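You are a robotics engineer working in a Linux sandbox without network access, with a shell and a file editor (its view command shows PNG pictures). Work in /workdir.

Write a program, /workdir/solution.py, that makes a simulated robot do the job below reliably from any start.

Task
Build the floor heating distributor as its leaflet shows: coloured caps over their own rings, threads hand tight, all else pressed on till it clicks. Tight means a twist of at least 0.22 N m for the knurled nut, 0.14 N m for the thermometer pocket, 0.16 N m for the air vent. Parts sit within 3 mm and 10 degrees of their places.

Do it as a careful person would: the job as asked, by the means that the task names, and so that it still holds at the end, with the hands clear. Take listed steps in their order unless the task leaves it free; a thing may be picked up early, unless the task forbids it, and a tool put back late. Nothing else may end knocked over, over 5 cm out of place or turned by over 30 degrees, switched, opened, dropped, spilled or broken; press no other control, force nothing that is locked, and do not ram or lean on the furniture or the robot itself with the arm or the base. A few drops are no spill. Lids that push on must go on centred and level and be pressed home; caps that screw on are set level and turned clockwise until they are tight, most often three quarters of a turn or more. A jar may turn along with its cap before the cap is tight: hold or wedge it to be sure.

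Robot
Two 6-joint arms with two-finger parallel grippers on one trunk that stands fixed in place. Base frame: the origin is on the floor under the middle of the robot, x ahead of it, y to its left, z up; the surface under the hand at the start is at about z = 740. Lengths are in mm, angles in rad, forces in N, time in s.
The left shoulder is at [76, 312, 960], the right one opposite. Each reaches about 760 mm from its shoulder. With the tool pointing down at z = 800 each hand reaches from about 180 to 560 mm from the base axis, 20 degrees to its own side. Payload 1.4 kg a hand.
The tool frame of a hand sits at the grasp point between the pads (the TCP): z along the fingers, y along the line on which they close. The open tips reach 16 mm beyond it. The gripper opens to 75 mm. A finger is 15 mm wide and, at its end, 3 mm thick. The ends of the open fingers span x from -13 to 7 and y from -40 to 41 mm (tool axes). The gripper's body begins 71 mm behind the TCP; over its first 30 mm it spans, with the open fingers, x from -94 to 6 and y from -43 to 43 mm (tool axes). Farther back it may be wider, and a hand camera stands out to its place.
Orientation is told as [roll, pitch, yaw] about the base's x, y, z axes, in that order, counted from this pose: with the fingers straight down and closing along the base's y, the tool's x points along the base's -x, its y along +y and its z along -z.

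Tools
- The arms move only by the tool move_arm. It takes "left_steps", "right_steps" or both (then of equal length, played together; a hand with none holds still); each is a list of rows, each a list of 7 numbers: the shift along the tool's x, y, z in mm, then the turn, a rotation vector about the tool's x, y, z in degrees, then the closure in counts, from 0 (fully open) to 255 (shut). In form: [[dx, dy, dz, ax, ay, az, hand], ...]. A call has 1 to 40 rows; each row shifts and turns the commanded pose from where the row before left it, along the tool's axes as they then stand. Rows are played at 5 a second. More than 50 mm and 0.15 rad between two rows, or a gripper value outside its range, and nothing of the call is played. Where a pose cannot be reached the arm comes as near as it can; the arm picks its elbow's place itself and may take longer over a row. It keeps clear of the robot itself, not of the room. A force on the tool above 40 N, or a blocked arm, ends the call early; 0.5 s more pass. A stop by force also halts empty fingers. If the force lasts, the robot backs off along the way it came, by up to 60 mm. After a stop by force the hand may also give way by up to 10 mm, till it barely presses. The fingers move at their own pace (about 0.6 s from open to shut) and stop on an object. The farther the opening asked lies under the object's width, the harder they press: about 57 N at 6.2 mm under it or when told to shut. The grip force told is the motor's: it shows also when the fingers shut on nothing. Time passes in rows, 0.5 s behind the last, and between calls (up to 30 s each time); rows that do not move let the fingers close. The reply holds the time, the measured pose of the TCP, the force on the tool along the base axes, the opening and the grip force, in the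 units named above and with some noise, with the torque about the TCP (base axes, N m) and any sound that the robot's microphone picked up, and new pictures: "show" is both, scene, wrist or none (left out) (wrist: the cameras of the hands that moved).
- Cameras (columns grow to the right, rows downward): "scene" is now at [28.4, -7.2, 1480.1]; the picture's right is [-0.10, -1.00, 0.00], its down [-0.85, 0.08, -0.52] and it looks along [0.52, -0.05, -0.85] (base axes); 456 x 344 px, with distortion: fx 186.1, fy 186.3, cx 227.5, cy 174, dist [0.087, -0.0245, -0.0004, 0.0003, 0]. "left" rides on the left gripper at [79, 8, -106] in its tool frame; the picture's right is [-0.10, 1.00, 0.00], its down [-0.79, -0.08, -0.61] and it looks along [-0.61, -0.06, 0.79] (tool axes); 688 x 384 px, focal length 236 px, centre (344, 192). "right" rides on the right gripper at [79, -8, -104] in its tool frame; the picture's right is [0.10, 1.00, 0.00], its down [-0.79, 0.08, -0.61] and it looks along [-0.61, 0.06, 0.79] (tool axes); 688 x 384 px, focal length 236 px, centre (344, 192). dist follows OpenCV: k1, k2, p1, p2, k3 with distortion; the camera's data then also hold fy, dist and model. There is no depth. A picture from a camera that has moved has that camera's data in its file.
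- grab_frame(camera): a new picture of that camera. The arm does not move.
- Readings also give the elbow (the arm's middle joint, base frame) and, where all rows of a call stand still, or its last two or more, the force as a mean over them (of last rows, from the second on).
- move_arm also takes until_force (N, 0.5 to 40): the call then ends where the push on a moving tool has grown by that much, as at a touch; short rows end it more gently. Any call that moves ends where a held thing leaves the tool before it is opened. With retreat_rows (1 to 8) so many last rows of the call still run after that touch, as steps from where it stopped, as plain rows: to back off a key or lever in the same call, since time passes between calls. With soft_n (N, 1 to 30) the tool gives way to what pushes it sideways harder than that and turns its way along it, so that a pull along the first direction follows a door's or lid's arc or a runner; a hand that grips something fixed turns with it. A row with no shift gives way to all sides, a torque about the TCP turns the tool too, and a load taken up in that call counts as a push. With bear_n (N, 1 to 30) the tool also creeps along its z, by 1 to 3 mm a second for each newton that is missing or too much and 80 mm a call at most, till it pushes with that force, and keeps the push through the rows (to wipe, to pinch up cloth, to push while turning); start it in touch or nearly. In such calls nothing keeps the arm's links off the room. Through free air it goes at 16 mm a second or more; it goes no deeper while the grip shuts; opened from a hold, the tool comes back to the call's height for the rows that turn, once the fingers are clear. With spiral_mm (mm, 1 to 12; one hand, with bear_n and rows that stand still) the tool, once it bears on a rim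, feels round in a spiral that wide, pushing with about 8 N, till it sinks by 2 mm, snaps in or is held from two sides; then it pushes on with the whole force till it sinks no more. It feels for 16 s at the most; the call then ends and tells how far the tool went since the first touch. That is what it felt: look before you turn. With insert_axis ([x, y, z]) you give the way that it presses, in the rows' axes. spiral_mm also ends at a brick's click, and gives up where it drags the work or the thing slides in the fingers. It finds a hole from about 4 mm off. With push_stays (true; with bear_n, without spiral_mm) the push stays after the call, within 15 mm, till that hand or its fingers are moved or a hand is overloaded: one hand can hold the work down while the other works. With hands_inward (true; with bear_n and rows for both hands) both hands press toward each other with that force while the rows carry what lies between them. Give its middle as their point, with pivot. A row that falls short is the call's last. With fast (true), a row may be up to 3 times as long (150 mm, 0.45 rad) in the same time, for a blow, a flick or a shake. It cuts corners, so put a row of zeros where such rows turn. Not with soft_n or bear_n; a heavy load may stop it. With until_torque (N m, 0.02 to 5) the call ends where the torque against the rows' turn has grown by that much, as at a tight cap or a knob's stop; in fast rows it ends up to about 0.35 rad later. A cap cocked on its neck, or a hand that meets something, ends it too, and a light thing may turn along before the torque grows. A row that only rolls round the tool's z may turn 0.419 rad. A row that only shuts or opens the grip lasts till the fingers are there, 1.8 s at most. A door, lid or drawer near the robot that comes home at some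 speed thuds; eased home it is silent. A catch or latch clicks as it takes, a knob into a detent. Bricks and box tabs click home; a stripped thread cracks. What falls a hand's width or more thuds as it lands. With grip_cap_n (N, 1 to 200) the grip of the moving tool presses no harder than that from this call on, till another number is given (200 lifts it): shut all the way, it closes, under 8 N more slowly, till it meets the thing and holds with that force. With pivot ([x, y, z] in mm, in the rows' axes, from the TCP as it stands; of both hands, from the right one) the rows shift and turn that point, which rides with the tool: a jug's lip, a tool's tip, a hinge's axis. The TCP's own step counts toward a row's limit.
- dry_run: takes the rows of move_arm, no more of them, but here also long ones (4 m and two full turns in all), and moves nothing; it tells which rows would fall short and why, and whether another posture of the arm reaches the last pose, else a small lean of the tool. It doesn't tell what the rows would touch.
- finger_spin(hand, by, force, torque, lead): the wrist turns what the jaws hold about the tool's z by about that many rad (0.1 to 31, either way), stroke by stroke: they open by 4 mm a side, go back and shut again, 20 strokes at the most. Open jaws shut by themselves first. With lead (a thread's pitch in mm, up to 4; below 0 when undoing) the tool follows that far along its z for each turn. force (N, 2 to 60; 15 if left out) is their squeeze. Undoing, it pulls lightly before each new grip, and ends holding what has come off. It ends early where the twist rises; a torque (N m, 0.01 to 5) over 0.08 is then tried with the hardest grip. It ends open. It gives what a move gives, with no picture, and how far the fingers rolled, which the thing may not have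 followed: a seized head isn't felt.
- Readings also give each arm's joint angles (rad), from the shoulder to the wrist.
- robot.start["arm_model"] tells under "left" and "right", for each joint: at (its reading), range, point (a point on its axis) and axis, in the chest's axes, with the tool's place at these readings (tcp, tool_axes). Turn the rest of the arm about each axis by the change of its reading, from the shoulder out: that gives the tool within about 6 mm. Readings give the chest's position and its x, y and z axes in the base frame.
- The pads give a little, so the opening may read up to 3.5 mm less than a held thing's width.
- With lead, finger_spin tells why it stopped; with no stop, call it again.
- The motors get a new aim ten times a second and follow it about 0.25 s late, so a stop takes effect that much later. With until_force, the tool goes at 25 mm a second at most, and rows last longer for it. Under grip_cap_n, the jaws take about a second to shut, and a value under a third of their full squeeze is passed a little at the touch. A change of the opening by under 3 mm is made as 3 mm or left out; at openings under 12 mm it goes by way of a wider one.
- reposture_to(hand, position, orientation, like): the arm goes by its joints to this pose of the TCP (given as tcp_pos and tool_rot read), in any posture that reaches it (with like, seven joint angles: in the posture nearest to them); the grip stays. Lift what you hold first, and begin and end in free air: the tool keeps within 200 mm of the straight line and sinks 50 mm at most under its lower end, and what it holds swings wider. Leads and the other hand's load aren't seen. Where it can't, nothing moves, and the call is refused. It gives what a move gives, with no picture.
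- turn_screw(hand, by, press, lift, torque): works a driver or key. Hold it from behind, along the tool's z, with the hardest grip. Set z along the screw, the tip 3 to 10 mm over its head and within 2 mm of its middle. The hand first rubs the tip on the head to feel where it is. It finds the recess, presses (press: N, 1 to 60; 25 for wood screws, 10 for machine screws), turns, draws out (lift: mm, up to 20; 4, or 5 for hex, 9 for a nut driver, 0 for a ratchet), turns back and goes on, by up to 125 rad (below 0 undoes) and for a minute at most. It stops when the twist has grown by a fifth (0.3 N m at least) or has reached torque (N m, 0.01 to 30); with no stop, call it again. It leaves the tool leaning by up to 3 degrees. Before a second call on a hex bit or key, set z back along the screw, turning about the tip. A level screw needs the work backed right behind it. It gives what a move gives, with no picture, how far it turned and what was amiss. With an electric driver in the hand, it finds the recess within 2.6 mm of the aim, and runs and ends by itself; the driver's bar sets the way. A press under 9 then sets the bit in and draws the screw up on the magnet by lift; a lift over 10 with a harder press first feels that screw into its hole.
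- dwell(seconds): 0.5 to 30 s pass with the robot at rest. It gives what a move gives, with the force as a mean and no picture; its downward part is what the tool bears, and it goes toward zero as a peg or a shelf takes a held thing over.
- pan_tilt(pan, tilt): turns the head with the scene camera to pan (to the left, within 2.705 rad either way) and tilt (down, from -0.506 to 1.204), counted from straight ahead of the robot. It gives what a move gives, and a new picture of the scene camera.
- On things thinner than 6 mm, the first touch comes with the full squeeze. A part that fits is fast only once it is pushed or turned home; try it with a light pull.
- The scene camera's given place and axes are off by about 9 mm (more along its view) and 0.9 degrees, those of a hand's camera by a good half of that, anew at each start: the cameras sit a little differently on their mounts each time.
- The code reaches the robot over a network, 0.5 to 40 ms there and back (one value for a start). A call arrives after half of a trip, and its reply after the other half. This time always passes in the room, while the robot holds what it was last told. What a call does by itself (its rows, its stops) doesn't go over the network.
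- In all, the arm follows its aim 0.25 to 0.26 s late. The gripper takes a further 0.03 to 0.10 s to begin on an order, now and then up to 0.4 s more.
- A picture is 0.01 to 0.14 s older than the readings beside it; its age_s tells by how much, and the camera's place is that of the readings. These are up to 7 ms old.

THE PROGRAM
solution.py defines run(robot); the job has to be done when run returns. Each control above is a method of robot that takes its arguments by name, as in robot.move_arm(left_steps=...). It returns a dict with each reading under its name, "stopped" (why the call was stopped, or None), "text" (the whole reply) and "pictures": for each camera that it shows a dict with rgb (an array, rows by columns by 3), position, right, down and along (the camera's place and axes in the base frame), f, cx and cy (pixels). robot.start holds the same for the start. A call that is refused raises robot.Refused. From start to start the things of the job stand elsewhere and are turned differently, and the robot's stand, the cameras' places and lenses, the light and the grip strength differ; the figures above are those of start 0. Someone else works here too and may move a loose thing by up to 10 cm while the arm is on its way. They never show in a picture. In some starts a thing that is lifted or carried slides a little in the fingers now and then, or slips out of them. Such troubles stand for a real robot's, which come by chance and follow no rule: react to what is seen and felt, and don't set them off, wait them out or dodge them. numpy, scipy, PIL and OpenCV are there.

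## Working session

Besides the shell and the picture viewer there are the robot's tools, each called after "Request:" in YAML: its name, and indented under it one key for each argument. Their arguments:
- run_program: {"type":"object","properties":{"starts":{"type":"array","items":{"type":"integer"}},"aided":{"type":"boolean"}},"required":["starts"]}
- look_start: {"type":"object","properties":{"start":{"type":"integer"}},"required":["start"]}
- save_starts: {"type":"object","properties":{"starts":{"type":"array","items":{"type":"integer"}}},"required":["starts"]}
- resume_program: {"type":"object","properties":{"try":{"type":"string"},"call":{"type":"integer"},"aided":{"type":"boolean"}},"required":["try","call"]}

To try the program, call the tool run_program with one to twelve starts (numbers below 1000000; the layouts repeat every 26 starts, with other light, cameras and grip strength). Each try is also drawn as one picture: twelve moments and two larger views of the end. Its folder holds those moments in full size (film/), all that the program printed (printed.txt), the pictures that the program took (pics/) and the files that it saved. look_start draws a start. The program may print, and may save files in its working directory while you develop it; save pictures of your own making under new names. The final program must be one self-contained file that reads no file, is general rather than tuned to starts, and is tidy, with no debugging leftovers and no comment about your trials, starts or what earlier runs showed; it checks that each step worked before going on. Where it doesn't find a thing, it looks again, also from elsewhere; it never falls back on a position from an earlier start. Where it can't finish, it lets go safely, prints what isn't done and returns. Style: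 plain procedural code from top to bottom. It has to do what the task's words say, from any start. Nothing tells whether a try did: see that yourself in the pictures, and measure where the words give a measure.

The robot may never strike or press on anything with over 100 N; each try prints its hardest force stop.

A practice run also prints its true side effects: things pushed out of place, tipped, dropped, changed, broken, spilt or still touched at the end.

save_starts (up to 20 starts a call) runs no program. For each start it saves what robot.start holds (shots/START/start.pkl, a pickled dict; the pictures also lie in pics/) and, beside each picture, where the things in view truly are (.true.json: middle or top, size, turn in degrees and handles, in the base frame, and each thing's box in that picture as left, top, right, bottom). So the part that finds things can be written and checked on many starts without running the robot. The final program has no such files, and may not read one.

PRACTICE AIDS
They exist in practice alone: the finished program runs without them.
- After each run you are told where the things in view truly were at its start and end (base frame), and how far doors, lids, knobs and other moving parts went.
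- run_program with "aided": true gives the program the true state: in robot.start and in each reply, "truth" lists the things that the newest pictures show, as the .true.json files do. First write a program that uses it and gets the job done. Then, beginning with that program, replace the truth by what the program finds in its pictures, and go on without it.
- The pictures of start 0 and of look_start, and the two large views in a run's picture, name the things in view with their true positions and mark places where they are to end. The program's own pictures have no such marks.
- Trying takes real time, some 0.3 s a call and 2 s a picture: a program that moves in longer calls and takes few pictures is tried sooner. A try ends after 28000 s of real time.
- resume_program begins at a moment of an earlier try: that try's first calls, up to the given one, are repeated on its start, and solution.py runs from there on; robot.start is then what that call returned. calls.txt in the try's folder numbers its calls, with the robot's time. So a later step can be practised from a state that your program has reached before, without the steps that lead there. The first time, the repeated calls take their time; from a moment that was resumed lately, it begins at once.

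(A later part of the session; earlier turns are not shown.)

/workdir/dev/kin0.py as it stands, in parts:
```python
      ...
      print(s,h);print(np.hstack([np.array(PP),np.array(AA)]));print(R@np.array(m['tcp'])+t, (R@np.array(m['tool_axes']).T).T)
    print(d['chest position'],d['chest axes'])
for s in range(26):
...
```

Request:
run_program:
  starts: [0,3,8,21]
  aided: true

```text
start 0: the program ran to its end; ended at 100 s after 44 calls; force stops 0; side effects: none; picture: runs/007_start0/film.png
truly, at the start (base frame, mm): valve insert middle [700.0, 298.0, 779.0], turned 93.0 degrees; valve insert middle [658.0, 429.0, 770.0], turned -64.0 degrees; valve insert middle [697.0, 381.0, 779.0], turned 141.0 degrees; valve insert middle [566.0, 247.0, 779.0], turned -163.0 degrees; knurled nut middle [484.0, -433.0, 749.0], turned -64.0 degrees; knurled nut middle [563.0, -426.0, 758.0], turned -11.0 degrees; knurled nut middle [658.0, -380.0, 758.0], turned 101.0 degrees; knurled nut middle [652.0, -468.0, 758.0], turned -50.0 degrees; red valve cap middle [556.0, 4.0, 760.0], turned 162.0 degrees; yellow valve cap middle [382.0, 248.0, 751.0], turned -124.0 degrees; green valve cap middle [473.0, -140.0, 751.0], turned 67.0 degrees; blue valve cap middle [475.0, 6.0, 751.0], turned 18.0 degrees; thermometer pocket middle [485.0, 190.0, 753.0], turned -51.0 degrees; dial thermometer middle [469.0, 75.0, 762.0], turned -163.0 degrees; air vent middle [557.0, -371.0, 765.0], turned 41.0 degrees; vent cap middle [532.0, -142.0, 757.0], turned 174.0 degrees
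truly, at the end (base frame, mm): valve insert middle [700.0, 298.0, 779.0], turned 93.0 degrees; valve insert middle [658.0, 429.0, 770.0], turned -64.0 degrees; valve insert middle [697.0, 381.0, 779.0], turned 141.0 degrees; valve insert middle [566.0, 247.0, 779.0], turned -163.0 degrees; knurled nut middle [484.0, -433.0, 749.0], turned -64.0 degrees; knurled nut middle [563.0, -426.0, 758.0], turned -11.0 degrees; knurled nut middle [658.0, -380.0, 758.0], turned 101.0 degrees; knurled nut middle [652.0, -468.0, 758.0], turned -50.0 degrees; red valve cap middle [556.0, 4.0, 760.0], turned 162.0 degrees; yellow valve cap middle [382.0, 248.0, 751.0], turned -124.0 degrees; green valve cap middle [473.0, -140.0, 751.0], turned 67.0 degrees; blue valve cap middle [475.0, 6.0, 751.0], turned 18.0 degrees; thermometer pocket middle [485.0, 190.0, 753.0], turned -51.0 degrees; dial thermometer middle [469.0, 75.0, 762.0], turned -163.0 degrees; air vent middle [557.0, -371.0, 765.0], turned 41.0 degrees; vent cap middle [532.0, -142.0, 757.0], turned 174.0 degrees

start 3: the program ran to its end; ended at 99 s after 44 calls; force stops 0; side effects: none; picture: runs/007_start3/film.png
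truly, at the start (base frame, mm): valve insert middle [508.0, 295.0, 770.0], turned -137.0 degrees; valve insert middle [689.0, 177.0, 779.0], turned 109.0 degrees; valve insert middle [496.0, 348.0, 770.0], turned 65.0 degrees; valve insert middle [624.0, 408.0, 770.0], turned 73.0 degrees; knurled nut middle [646.0, -479.0, 758.0], turned -33.0 degrees; knurled nut middle [433.0, -499.0, 749.0], turned -49.0 degrees; knurled nut middle [516.0, -536.0, 754.0], turned 167.0 degrees; knurled nut middle [580.0, -525.0, 758.0], turned -161.0 degrees; red valve cap middle [435.0, -12.0, 751.0], turned 40.0 degrees; yellow valve cap middle [567.0, 221.0, 760.0], turned 132.0 degrees; green valve cap middle [520.0, -391.0, 757.0], turned -123.0 degrees; blue valve cap middle [482.0, -163.0, 751.0], turned 28.0 degrees; thermometer pocket middle [503.0, 202.0, 751.0], turned 100.0 degrees; dial thermometer middle [547.0, 14.0, 771.0], turned -102.0 degrees; air vent middle [663.0, -366.0, 765.0], turned 4.0 degrees; vent cap middle [447.0, -238.0, 748.0], turned 128.0 degrees
truly, at the end (base frame, mm): valve insert middle [508.0, 295.0, 770.0], turned -137.0 degrees; valve insert middle [689.0, 177.0, 779.0], turned 109.0 degrees; valve insert middle [496.0, 348.0, 770.0], turned 65.0 degrees; valve insert middle [624.0, 408.0, 770.0], turned 73.0 degrees; knurled nut middle [646.0, -479.0, 758.0], turned -33.0 degrees; knurled nut middle [433.0, -499.0, 749.0], turned -49.0 degrees; knurled nut middle [516.0, -536.0, 754.0], turned 167.0 degrees; knurled nut middle [580.0, -525.0, 758.0], turned -161.0 degrees; red valve cap middle [435.0, -12.0, 751.0], turned 40.0 degrees; yellow valve cap middle [567.0, 221.0, 760.0], turned 132.0 degrees; green valve cap middle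 [520.0, -391.0, 757.0], turned -123.0 degrees; blue valve cap middle [482.0, -163.0, 751.0], turned 28.0 degrees; thermometer pocket middle [503.0, 202.0, 751.0], turned 100.0 degrees; dial thermometer middle [547.0, 14.0, 771.0], turned -102.0 degrees; air vent middle [663.0, -366.0, 765.0], turned 4.0 degrees; vent cap middle [447.0, -238.0, 748.0], turned 128.0 degrees

start 8: the program ran to its end; ended at 101 s after 44 calls; force stops 0; side effects: none; picture: runs/007_start8/film.png
truly, at the start (base frame, mm): valve insert middle [701.0, 367.0, 779.0], turned -81.0 degrees; valve insert middle [463.0, 228.0, 770.0], turned 13.0 degrees; valve insert middle [476.0, 169.0, 752.0], turned -108.0 degrees; valve insert middle [473.0, 103.0, 770.0], turned 146.0 degrees; knurled nut middle [472.0, -385.0, 749.0], turned 128.0 degrees; knurled nut middle [566.0, -463.0, 758.0], turned 65.0 degrees; knurled nut middle [562.0, -378.0, 758.0], turned -146.0 degrees; knurled nut middle [624.0, -474.0, 758.0], turned 99.0 degrees; red valve cap middle [443.0, -32.0, 751.0], turned -58.0 degrees; yellow valve cap middle [422.0, 164.0, 751.0], turned -113.0 degrees; green valve cap middle [440.0, -152.0, 751.0], turned 166.0 degrees; blue valve cap middle [500.0, 36.0, 751.0], turned -23.0 degrees; thermometer pocket middle [525.0, 250.0, 754.0], turned -53.0 degrees; dial thermometer middle [460.0, 357.0, 762.0], turned -36.0 degrees; air vent middle [625.0, -310.0, 785.0], turned -90.0 degrees; vent cap middle [420.0, -216.0, 748.0], turned 144.0 degrees
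truly, at the end (base frame, mm): valve insert middle [701.0, 367.0, 779.0], turned -81.0 degrees; valve insert middle [463.0, 228.0, 770.0], turned 13.0 degrees; valve insert middle [476.0, 169.0, 752.0], turned -108.0 degrees; valve insert middle [473.0, 103.0, 770.0], turned 146.0 degrees; knurled nut middle [472.0, -385.0, 749.0], turned 128.0 degrees; knurled nut middle [566.0, -463.0, 758.0], turned 65.0 degrees; knurled nut middle [562.0, -378.0, 758.0], turned -146.0 degrees; knurled nut middle [624.0, -474.0, 758.0], turned 99.0 degrees; red valve cap middle [443.0, -32.0, 751.0], turned -58.0 degrees; yellow valve cap middle [422.0, 164.0, 751.0], turned -113.0 degrees; green valve cap middle [440.0, -152.0, 751.0], turned 166.0 degrees; blue valve cap middle [500.0, 36.0, 751.0], turned -23.0 degrees; thermometer pocket middle [525.0, 250.0, 754.0], turned -53.0 degrees; dial thermometer middle [460.0, 357.0, 762.0], turned -36.0 degrees; air vent middle [625.0, -310.0, 785.0], turned -90.0 degrees; vent cap middle [420.0, -216.0, 748.0], turned 144.0 degrees

start 21: the program ran to its end; ended at 101 s after 44 calls; force stops 0; side effects: none; picture: runs/007_start21/film.png
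truly, at the start (base frame, mm): valve insert middle [478.0, 521.0, 770.0], turned 58.0 degrees; valve insert middle [604.0, 541.0, 770.0], turned 31.0 degrees; valve insert middle [459.0, 419.0, 770.0], turned -14.0 degrees; valve insert middle [412.0, 273.0, 770.0], turned -62.0 degrees; knurled nut middle [342.0, -344.0, 749.0], turned 48.0 degrees; knurled nut middle [597.0, -400.0, 755.0], turned 96.0 degrees; knurled nut middle [365.0, -271.0, 749.0], turned -21.0 degrees; knurled nut middle [562.0, -285.0, 758.0], turned 123.0 degrees; red valve cap middle [400.0, 108.0, 751.0], turned -113.0 degrees; yellow valve cap middle [466.0, 334.0, 756.0], turned 166.0 degrees; green valve cap middle [532.0, -122.0, 760.0], turned -164.0 degrees; blue valve cap middle [420.0, 3.0, 751.0], turned -29.0 degrees; thermometer pocket middle [524.0, 555.0, 753.0], turned 131.0 degrees; dial thermometer middle [456.0, 159.0, 762.0], turned -44.0 degrees; air vent middle [575.0, -210.0, 785.0], turned -90.0 degrees; vent cap middle [453.0, -231.0, 748.0], turned -169.0 degrees
truly, at the end (base frame, mm): valve insert middle [478.0, 521.0, 770.0], turned 58.0 degrees; valve insert middle [604.0, 541.0, 770.0], turned 31.0 degrees; valve insert middle [459.0, 419.0, 770.0], turned -14.0 degrees; valve insert middle [412.0, 273.0, 770.0], turned -62.0 degrees; knurled nut middle [342.0, -344.0, 749.0], turned 48.0 degrees; knurled nut middle [597.0, -400.0, 755.0], turned 96.0 degrees; knurled nut middle [365.0, -271.0, 749.0], turned -21.0 degrees; knurled nut middle [562.0, -285.0, 758.0], turned 123.0 degrees; red valve cap middle [400.0, 108.0, 751.0], turned -113.0 degrees; yellow valve cap middle [466.0, 334.0, 756.0], turned 166.0 degrees; green valve cap middle [532.0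, -122.0, 760.0], turned -164.0 degrees; blue valve cap middle [420.0, 3.0, 751.0], turned -29.0 degrees; thermometer pocket middle [524.0, 555.0, 753.0], turned 131.0 degrees; dial thermometer middle [456.0, 159.0, 762.0], turned -44.0 degrees; air vent middle [575.0, -210.0, 785.0], turned -90.0 degrees; vent cap middle [453.0, -231.0, 748.0], turned -169.0 degrees
```

```bash
cd /workdir; grep -H "^T[01]" runs/007*/out.txt; grep -c go runs/007*/out.txt; grep -v "stop=None \[\]" runs/007*/out.txt | cut -c1-400; df -h /workdir | tail -1
```

```text
runs/007_start0/out.txt:T1 1798439405.95884 204.7736783027649
runs/007_start21/out.txt:T1 1798439400.1044824 199.56548237800598
runs/007_start3/out.txt:T1 1798439397.0113292 195.07591104507446
runs/007_start8/out.txt:T1 1798439402.9135032 201.68701791763306
runs/007_start0/out.txt:43
runs/007_start21/out.txt:43
runs/007_start3/out.txt:43
runs/007_start8/out.txt:43
runs/007_start0/out.txt:T1 1798439405.95884 204.7736783027649
runs/007_start21/out.txt:T1 1798439400.1044824 199.56548237800598
runs/007_start3/out.txt:T1 1798439397.0113292 195.07591104507446
runs/007_start8/out.txt:T1 1798439402.9135032 201.68701791763306
/dev/vda        252G  1.7G   80G   3% /
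```

```bash
cd /workdir; cat > dev/cam.py <<'EOF'
from base import *
import cv2
def cam_of(pic):
    R=np.array([pic['right'],pic['down'],pic['along']],float).T
    U,_,V=np.linalg.svd(R)
    return np.array(pic['position'],float),U@V
def proj(pic,P,T=None):
    c,R=T if T is not None else cam_of(pic)
    X=(np.asarray(P,float)-c)@R
    x=X[...,:2]/X[...,2:]
    if 'dist' in pic:
        r2=(x**2).sum(-1,keepdims=True);k=pic['dist'];x=x*(1+k[0]*r2+k[1]*r2*r2)
    return x*[pic['f'],pic.get('fy',pic['f'])]+[pic['cx'],pic['cy']]
def load(run): return pickle.load(open(f'/workdir/runs/{run}/log.pkl','rb'))
def sheet(ims,cols,out):
    w=max(i.shape[1] for i in ims);h=max(i.shape[0] for i in ims)
    W=np.zeros((h*((len(ims)+cols-1)//cols),w*cols,3),np.uint8)
    for k,im in enumerate(ims): W[(k//cols)*h:(k//cols)*h+im.shape[0],(k%cols)*w:(k%cols)*w+im.shape[1]]=im
    cv2.imwrite(out,W[:,:,::-1])
def crop(rgb,uv,half,sc,txt='',rot=True):
    im=cv2.getRectSubPix(rgb,(2*half,2*half),(float(uv[0]),float(uv[1])))
    im=cv2.resize(im,None,fx=sc,fy=sc,interpolation=cv2.INTER_CUBIC)
    if rot: im=im[::-1,::-1].copy()
    cv2.putText(im,txt,(3,12),0,0.45,(255,0,255),1)
    return im
EOF
cat > dev/t2.py <<'EOF'
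from cam import *
names=sys.argv[1].split(',');n=int(sys.argv[2]);ims=[]
for name in names:
  c=[]
  for s in (0,3,8,21):
    L=load(f'007_start{s}')
    for k,r in enumerate(L):
        for h,pic in r['pictures'].items():
            for t in r['truth']:
                if name in t['name']:
                    C,R=cam_of(pic);z=(t['centre']-C)@R[:,2];uv=proj(pic,t['centre'])
                    if z>0 and 40<uv[0]<650 and 30<uv[1]<165: c.append((z*(1+abs(uv[0]-344)/600),s,k,h,uv,t,pic['rgb']))
  c.sort(key=lambda a:a[0])
  for z,s,k,h,uv,t,rgb in c[:n]: ims.append(crop(rgb,uv,60,2.6,f"{s}/{k} t{t['tilt']} y{t['yaw']}"))
sheet(ims,6,'/workdir/v/a.png')
EOF
cd dev; python3 t2.py insert,pocket,dial 12
```

```text
(no output)
```

View /workdir/v/a.png

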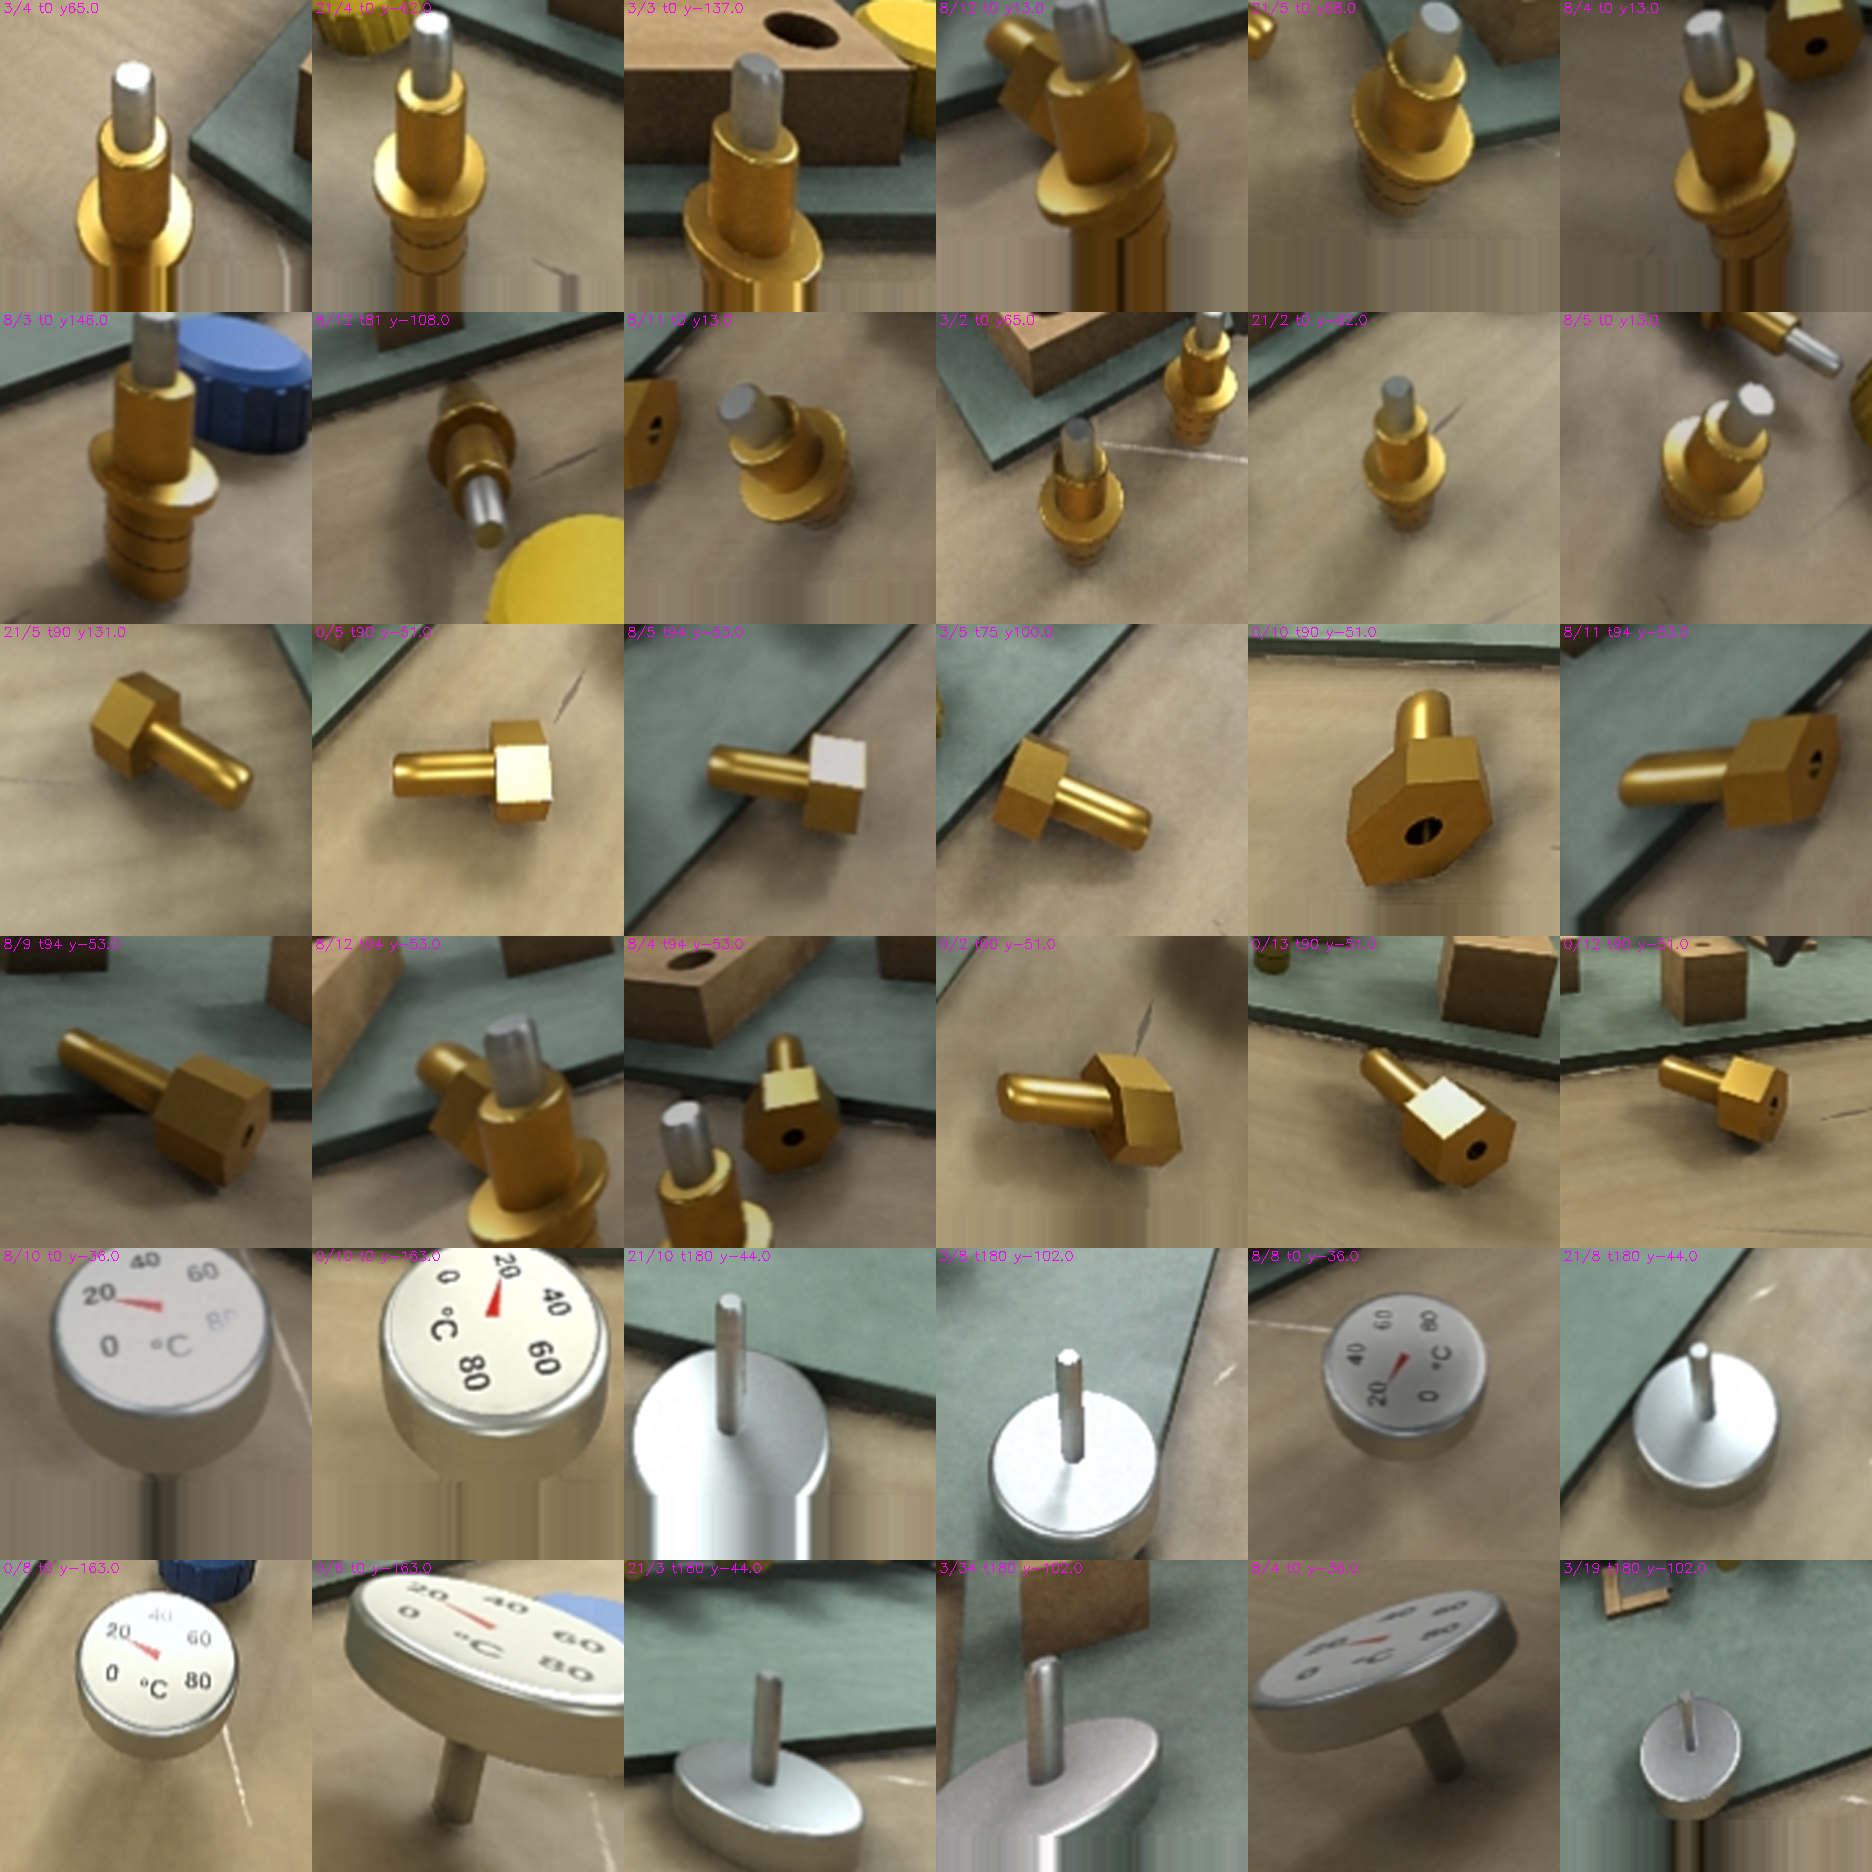

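```bash
cd /workdir/dev; python3 t2.py "air vent,nut,vent cap,valve cap" 6; cat > t3.py <<'EOF'
from cam import *
ims=[]
for s in (0,8):
    L=load(f'007_start{s}')
    for r in L[-4:]:
        if 'right' in r['pictures']: ims.append(cv2.resize(r['pictures']['right']['rgb'][::-1,::-1],None,fx=1.35,fy=1.35,interpolation=cv2.INTER_CUBIC))
sheet(ims[:4],2,'/workdir/v/b.png')
EOF
python3 t3.py
```

```text
(no output)
```

View /workdir/v/a.png

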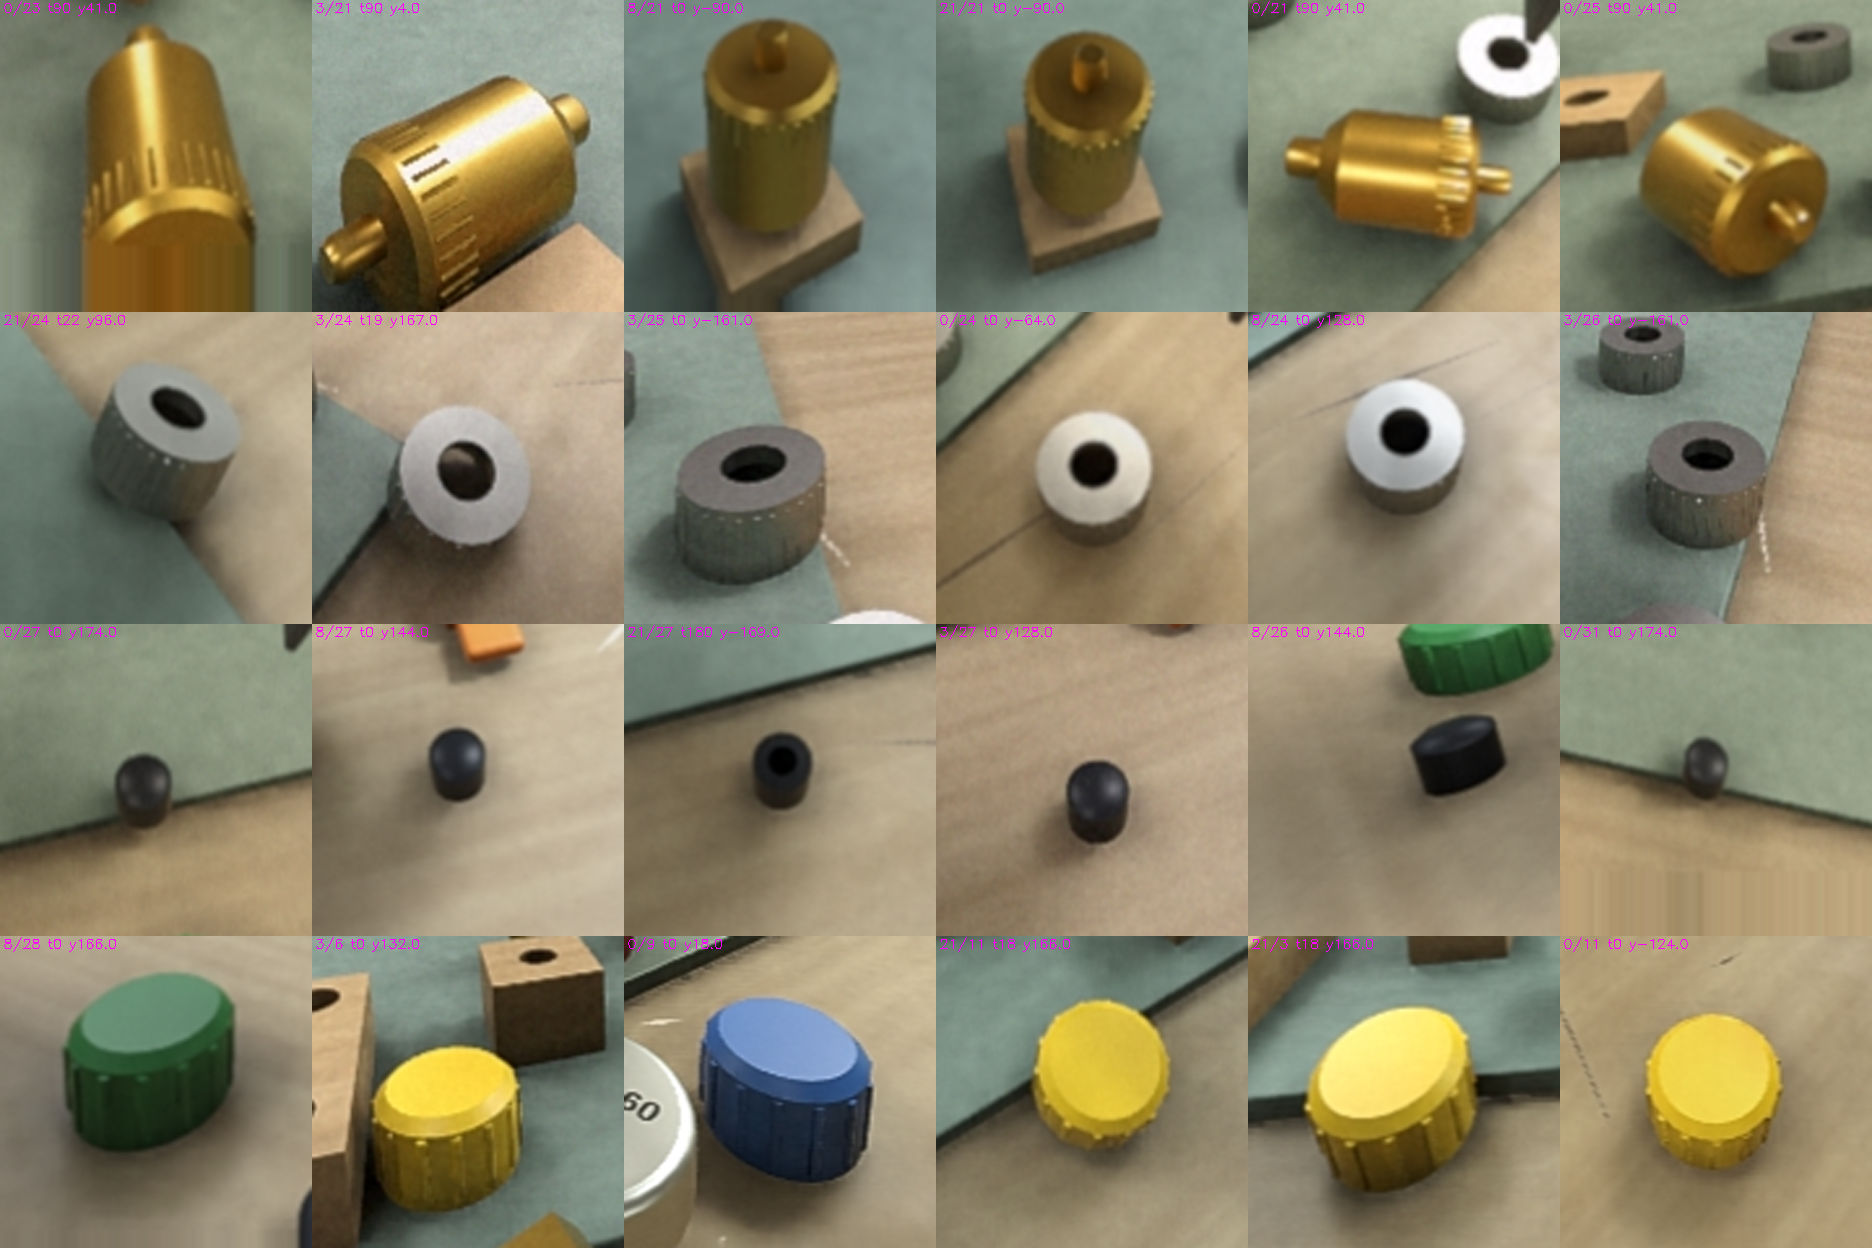

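View /workdir/v/b.png

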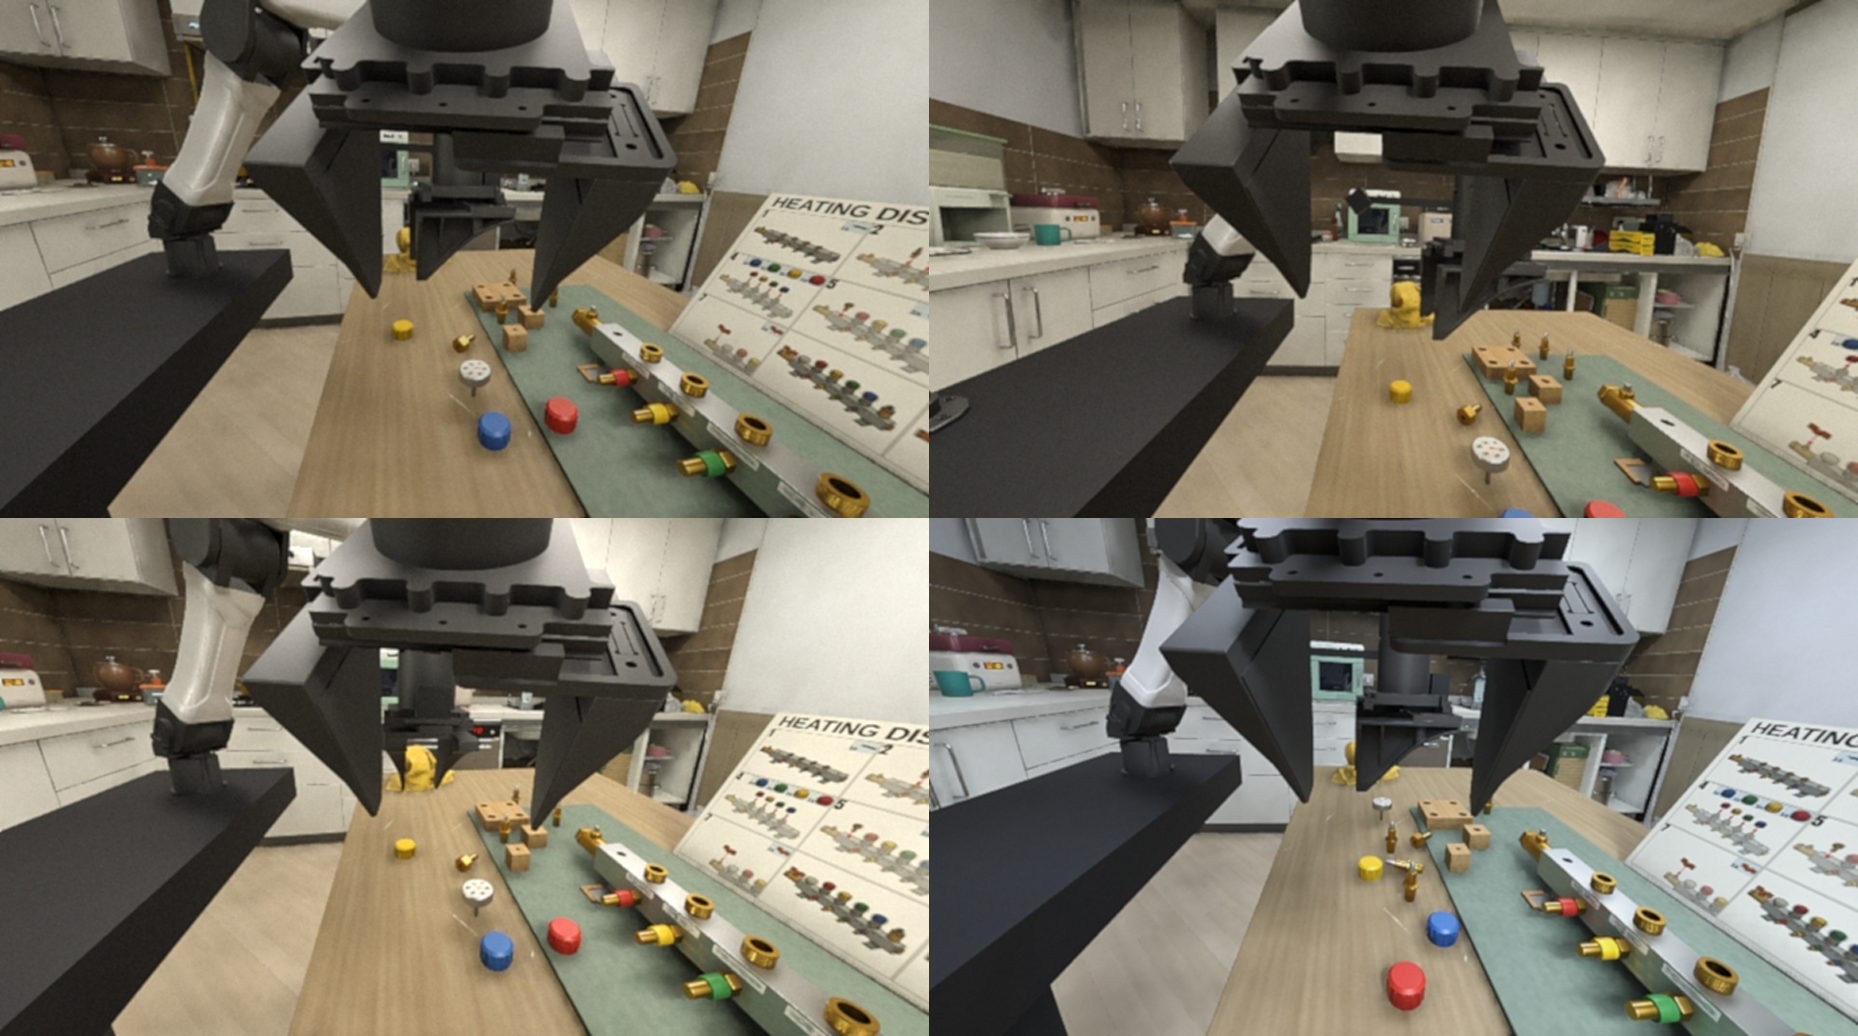

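```bash
cd /workdir/dev; cat > t4.py <<'EOF'
from cam import *
L=load('007_start0')
def big(k,box,sc):
    pic=list(L[k]['pictures'].values())[0]
    im=pic['rgb'][::-1,::-1][box[1]:box[3],box[0]:box[2]]
    return cv2.resize(im,None,fx=sc,fy=sc,interpolation=cv2.INTER_CUBIC)
sheet([big(k,(0,110,688,384),2.7) for k in (16,18,33)],1,'/workdir/v/a.png')
print([(k,list(r['pictures'])) for k,r in enumerate(L)])
EOF
python3 t4.py
```

```text
[(0, []), (1, []), (2, ['left']), (3, ['left']), (4, ['left']), (5, ['left']), (6, ['left']), (7, ['left']), (8, ['left']), (9, ['left']), (10, ['left']), (11, ['left']), (12, ['left']), (13, ['left']), (14, []), (15, ['left']), (16, ['left']), (17, ['left']), (18, ['left']), (19, ['left']), (20, []), (21, ['right']), (22, ['right']), (23, ['right']), (24, ['right']), (25, ['right']), (26, ['right']), (27, ['right']), (28, ['right']), (29, ['right']), (30, []), (31, ['right']), (32, ['right']), (33, ['right']), (34, ['right']), (35, ['right']), (36, []), (37, []), (38, []), (39, ['right']), (40, ['right']), (41, []), (42, ['right'])]
```

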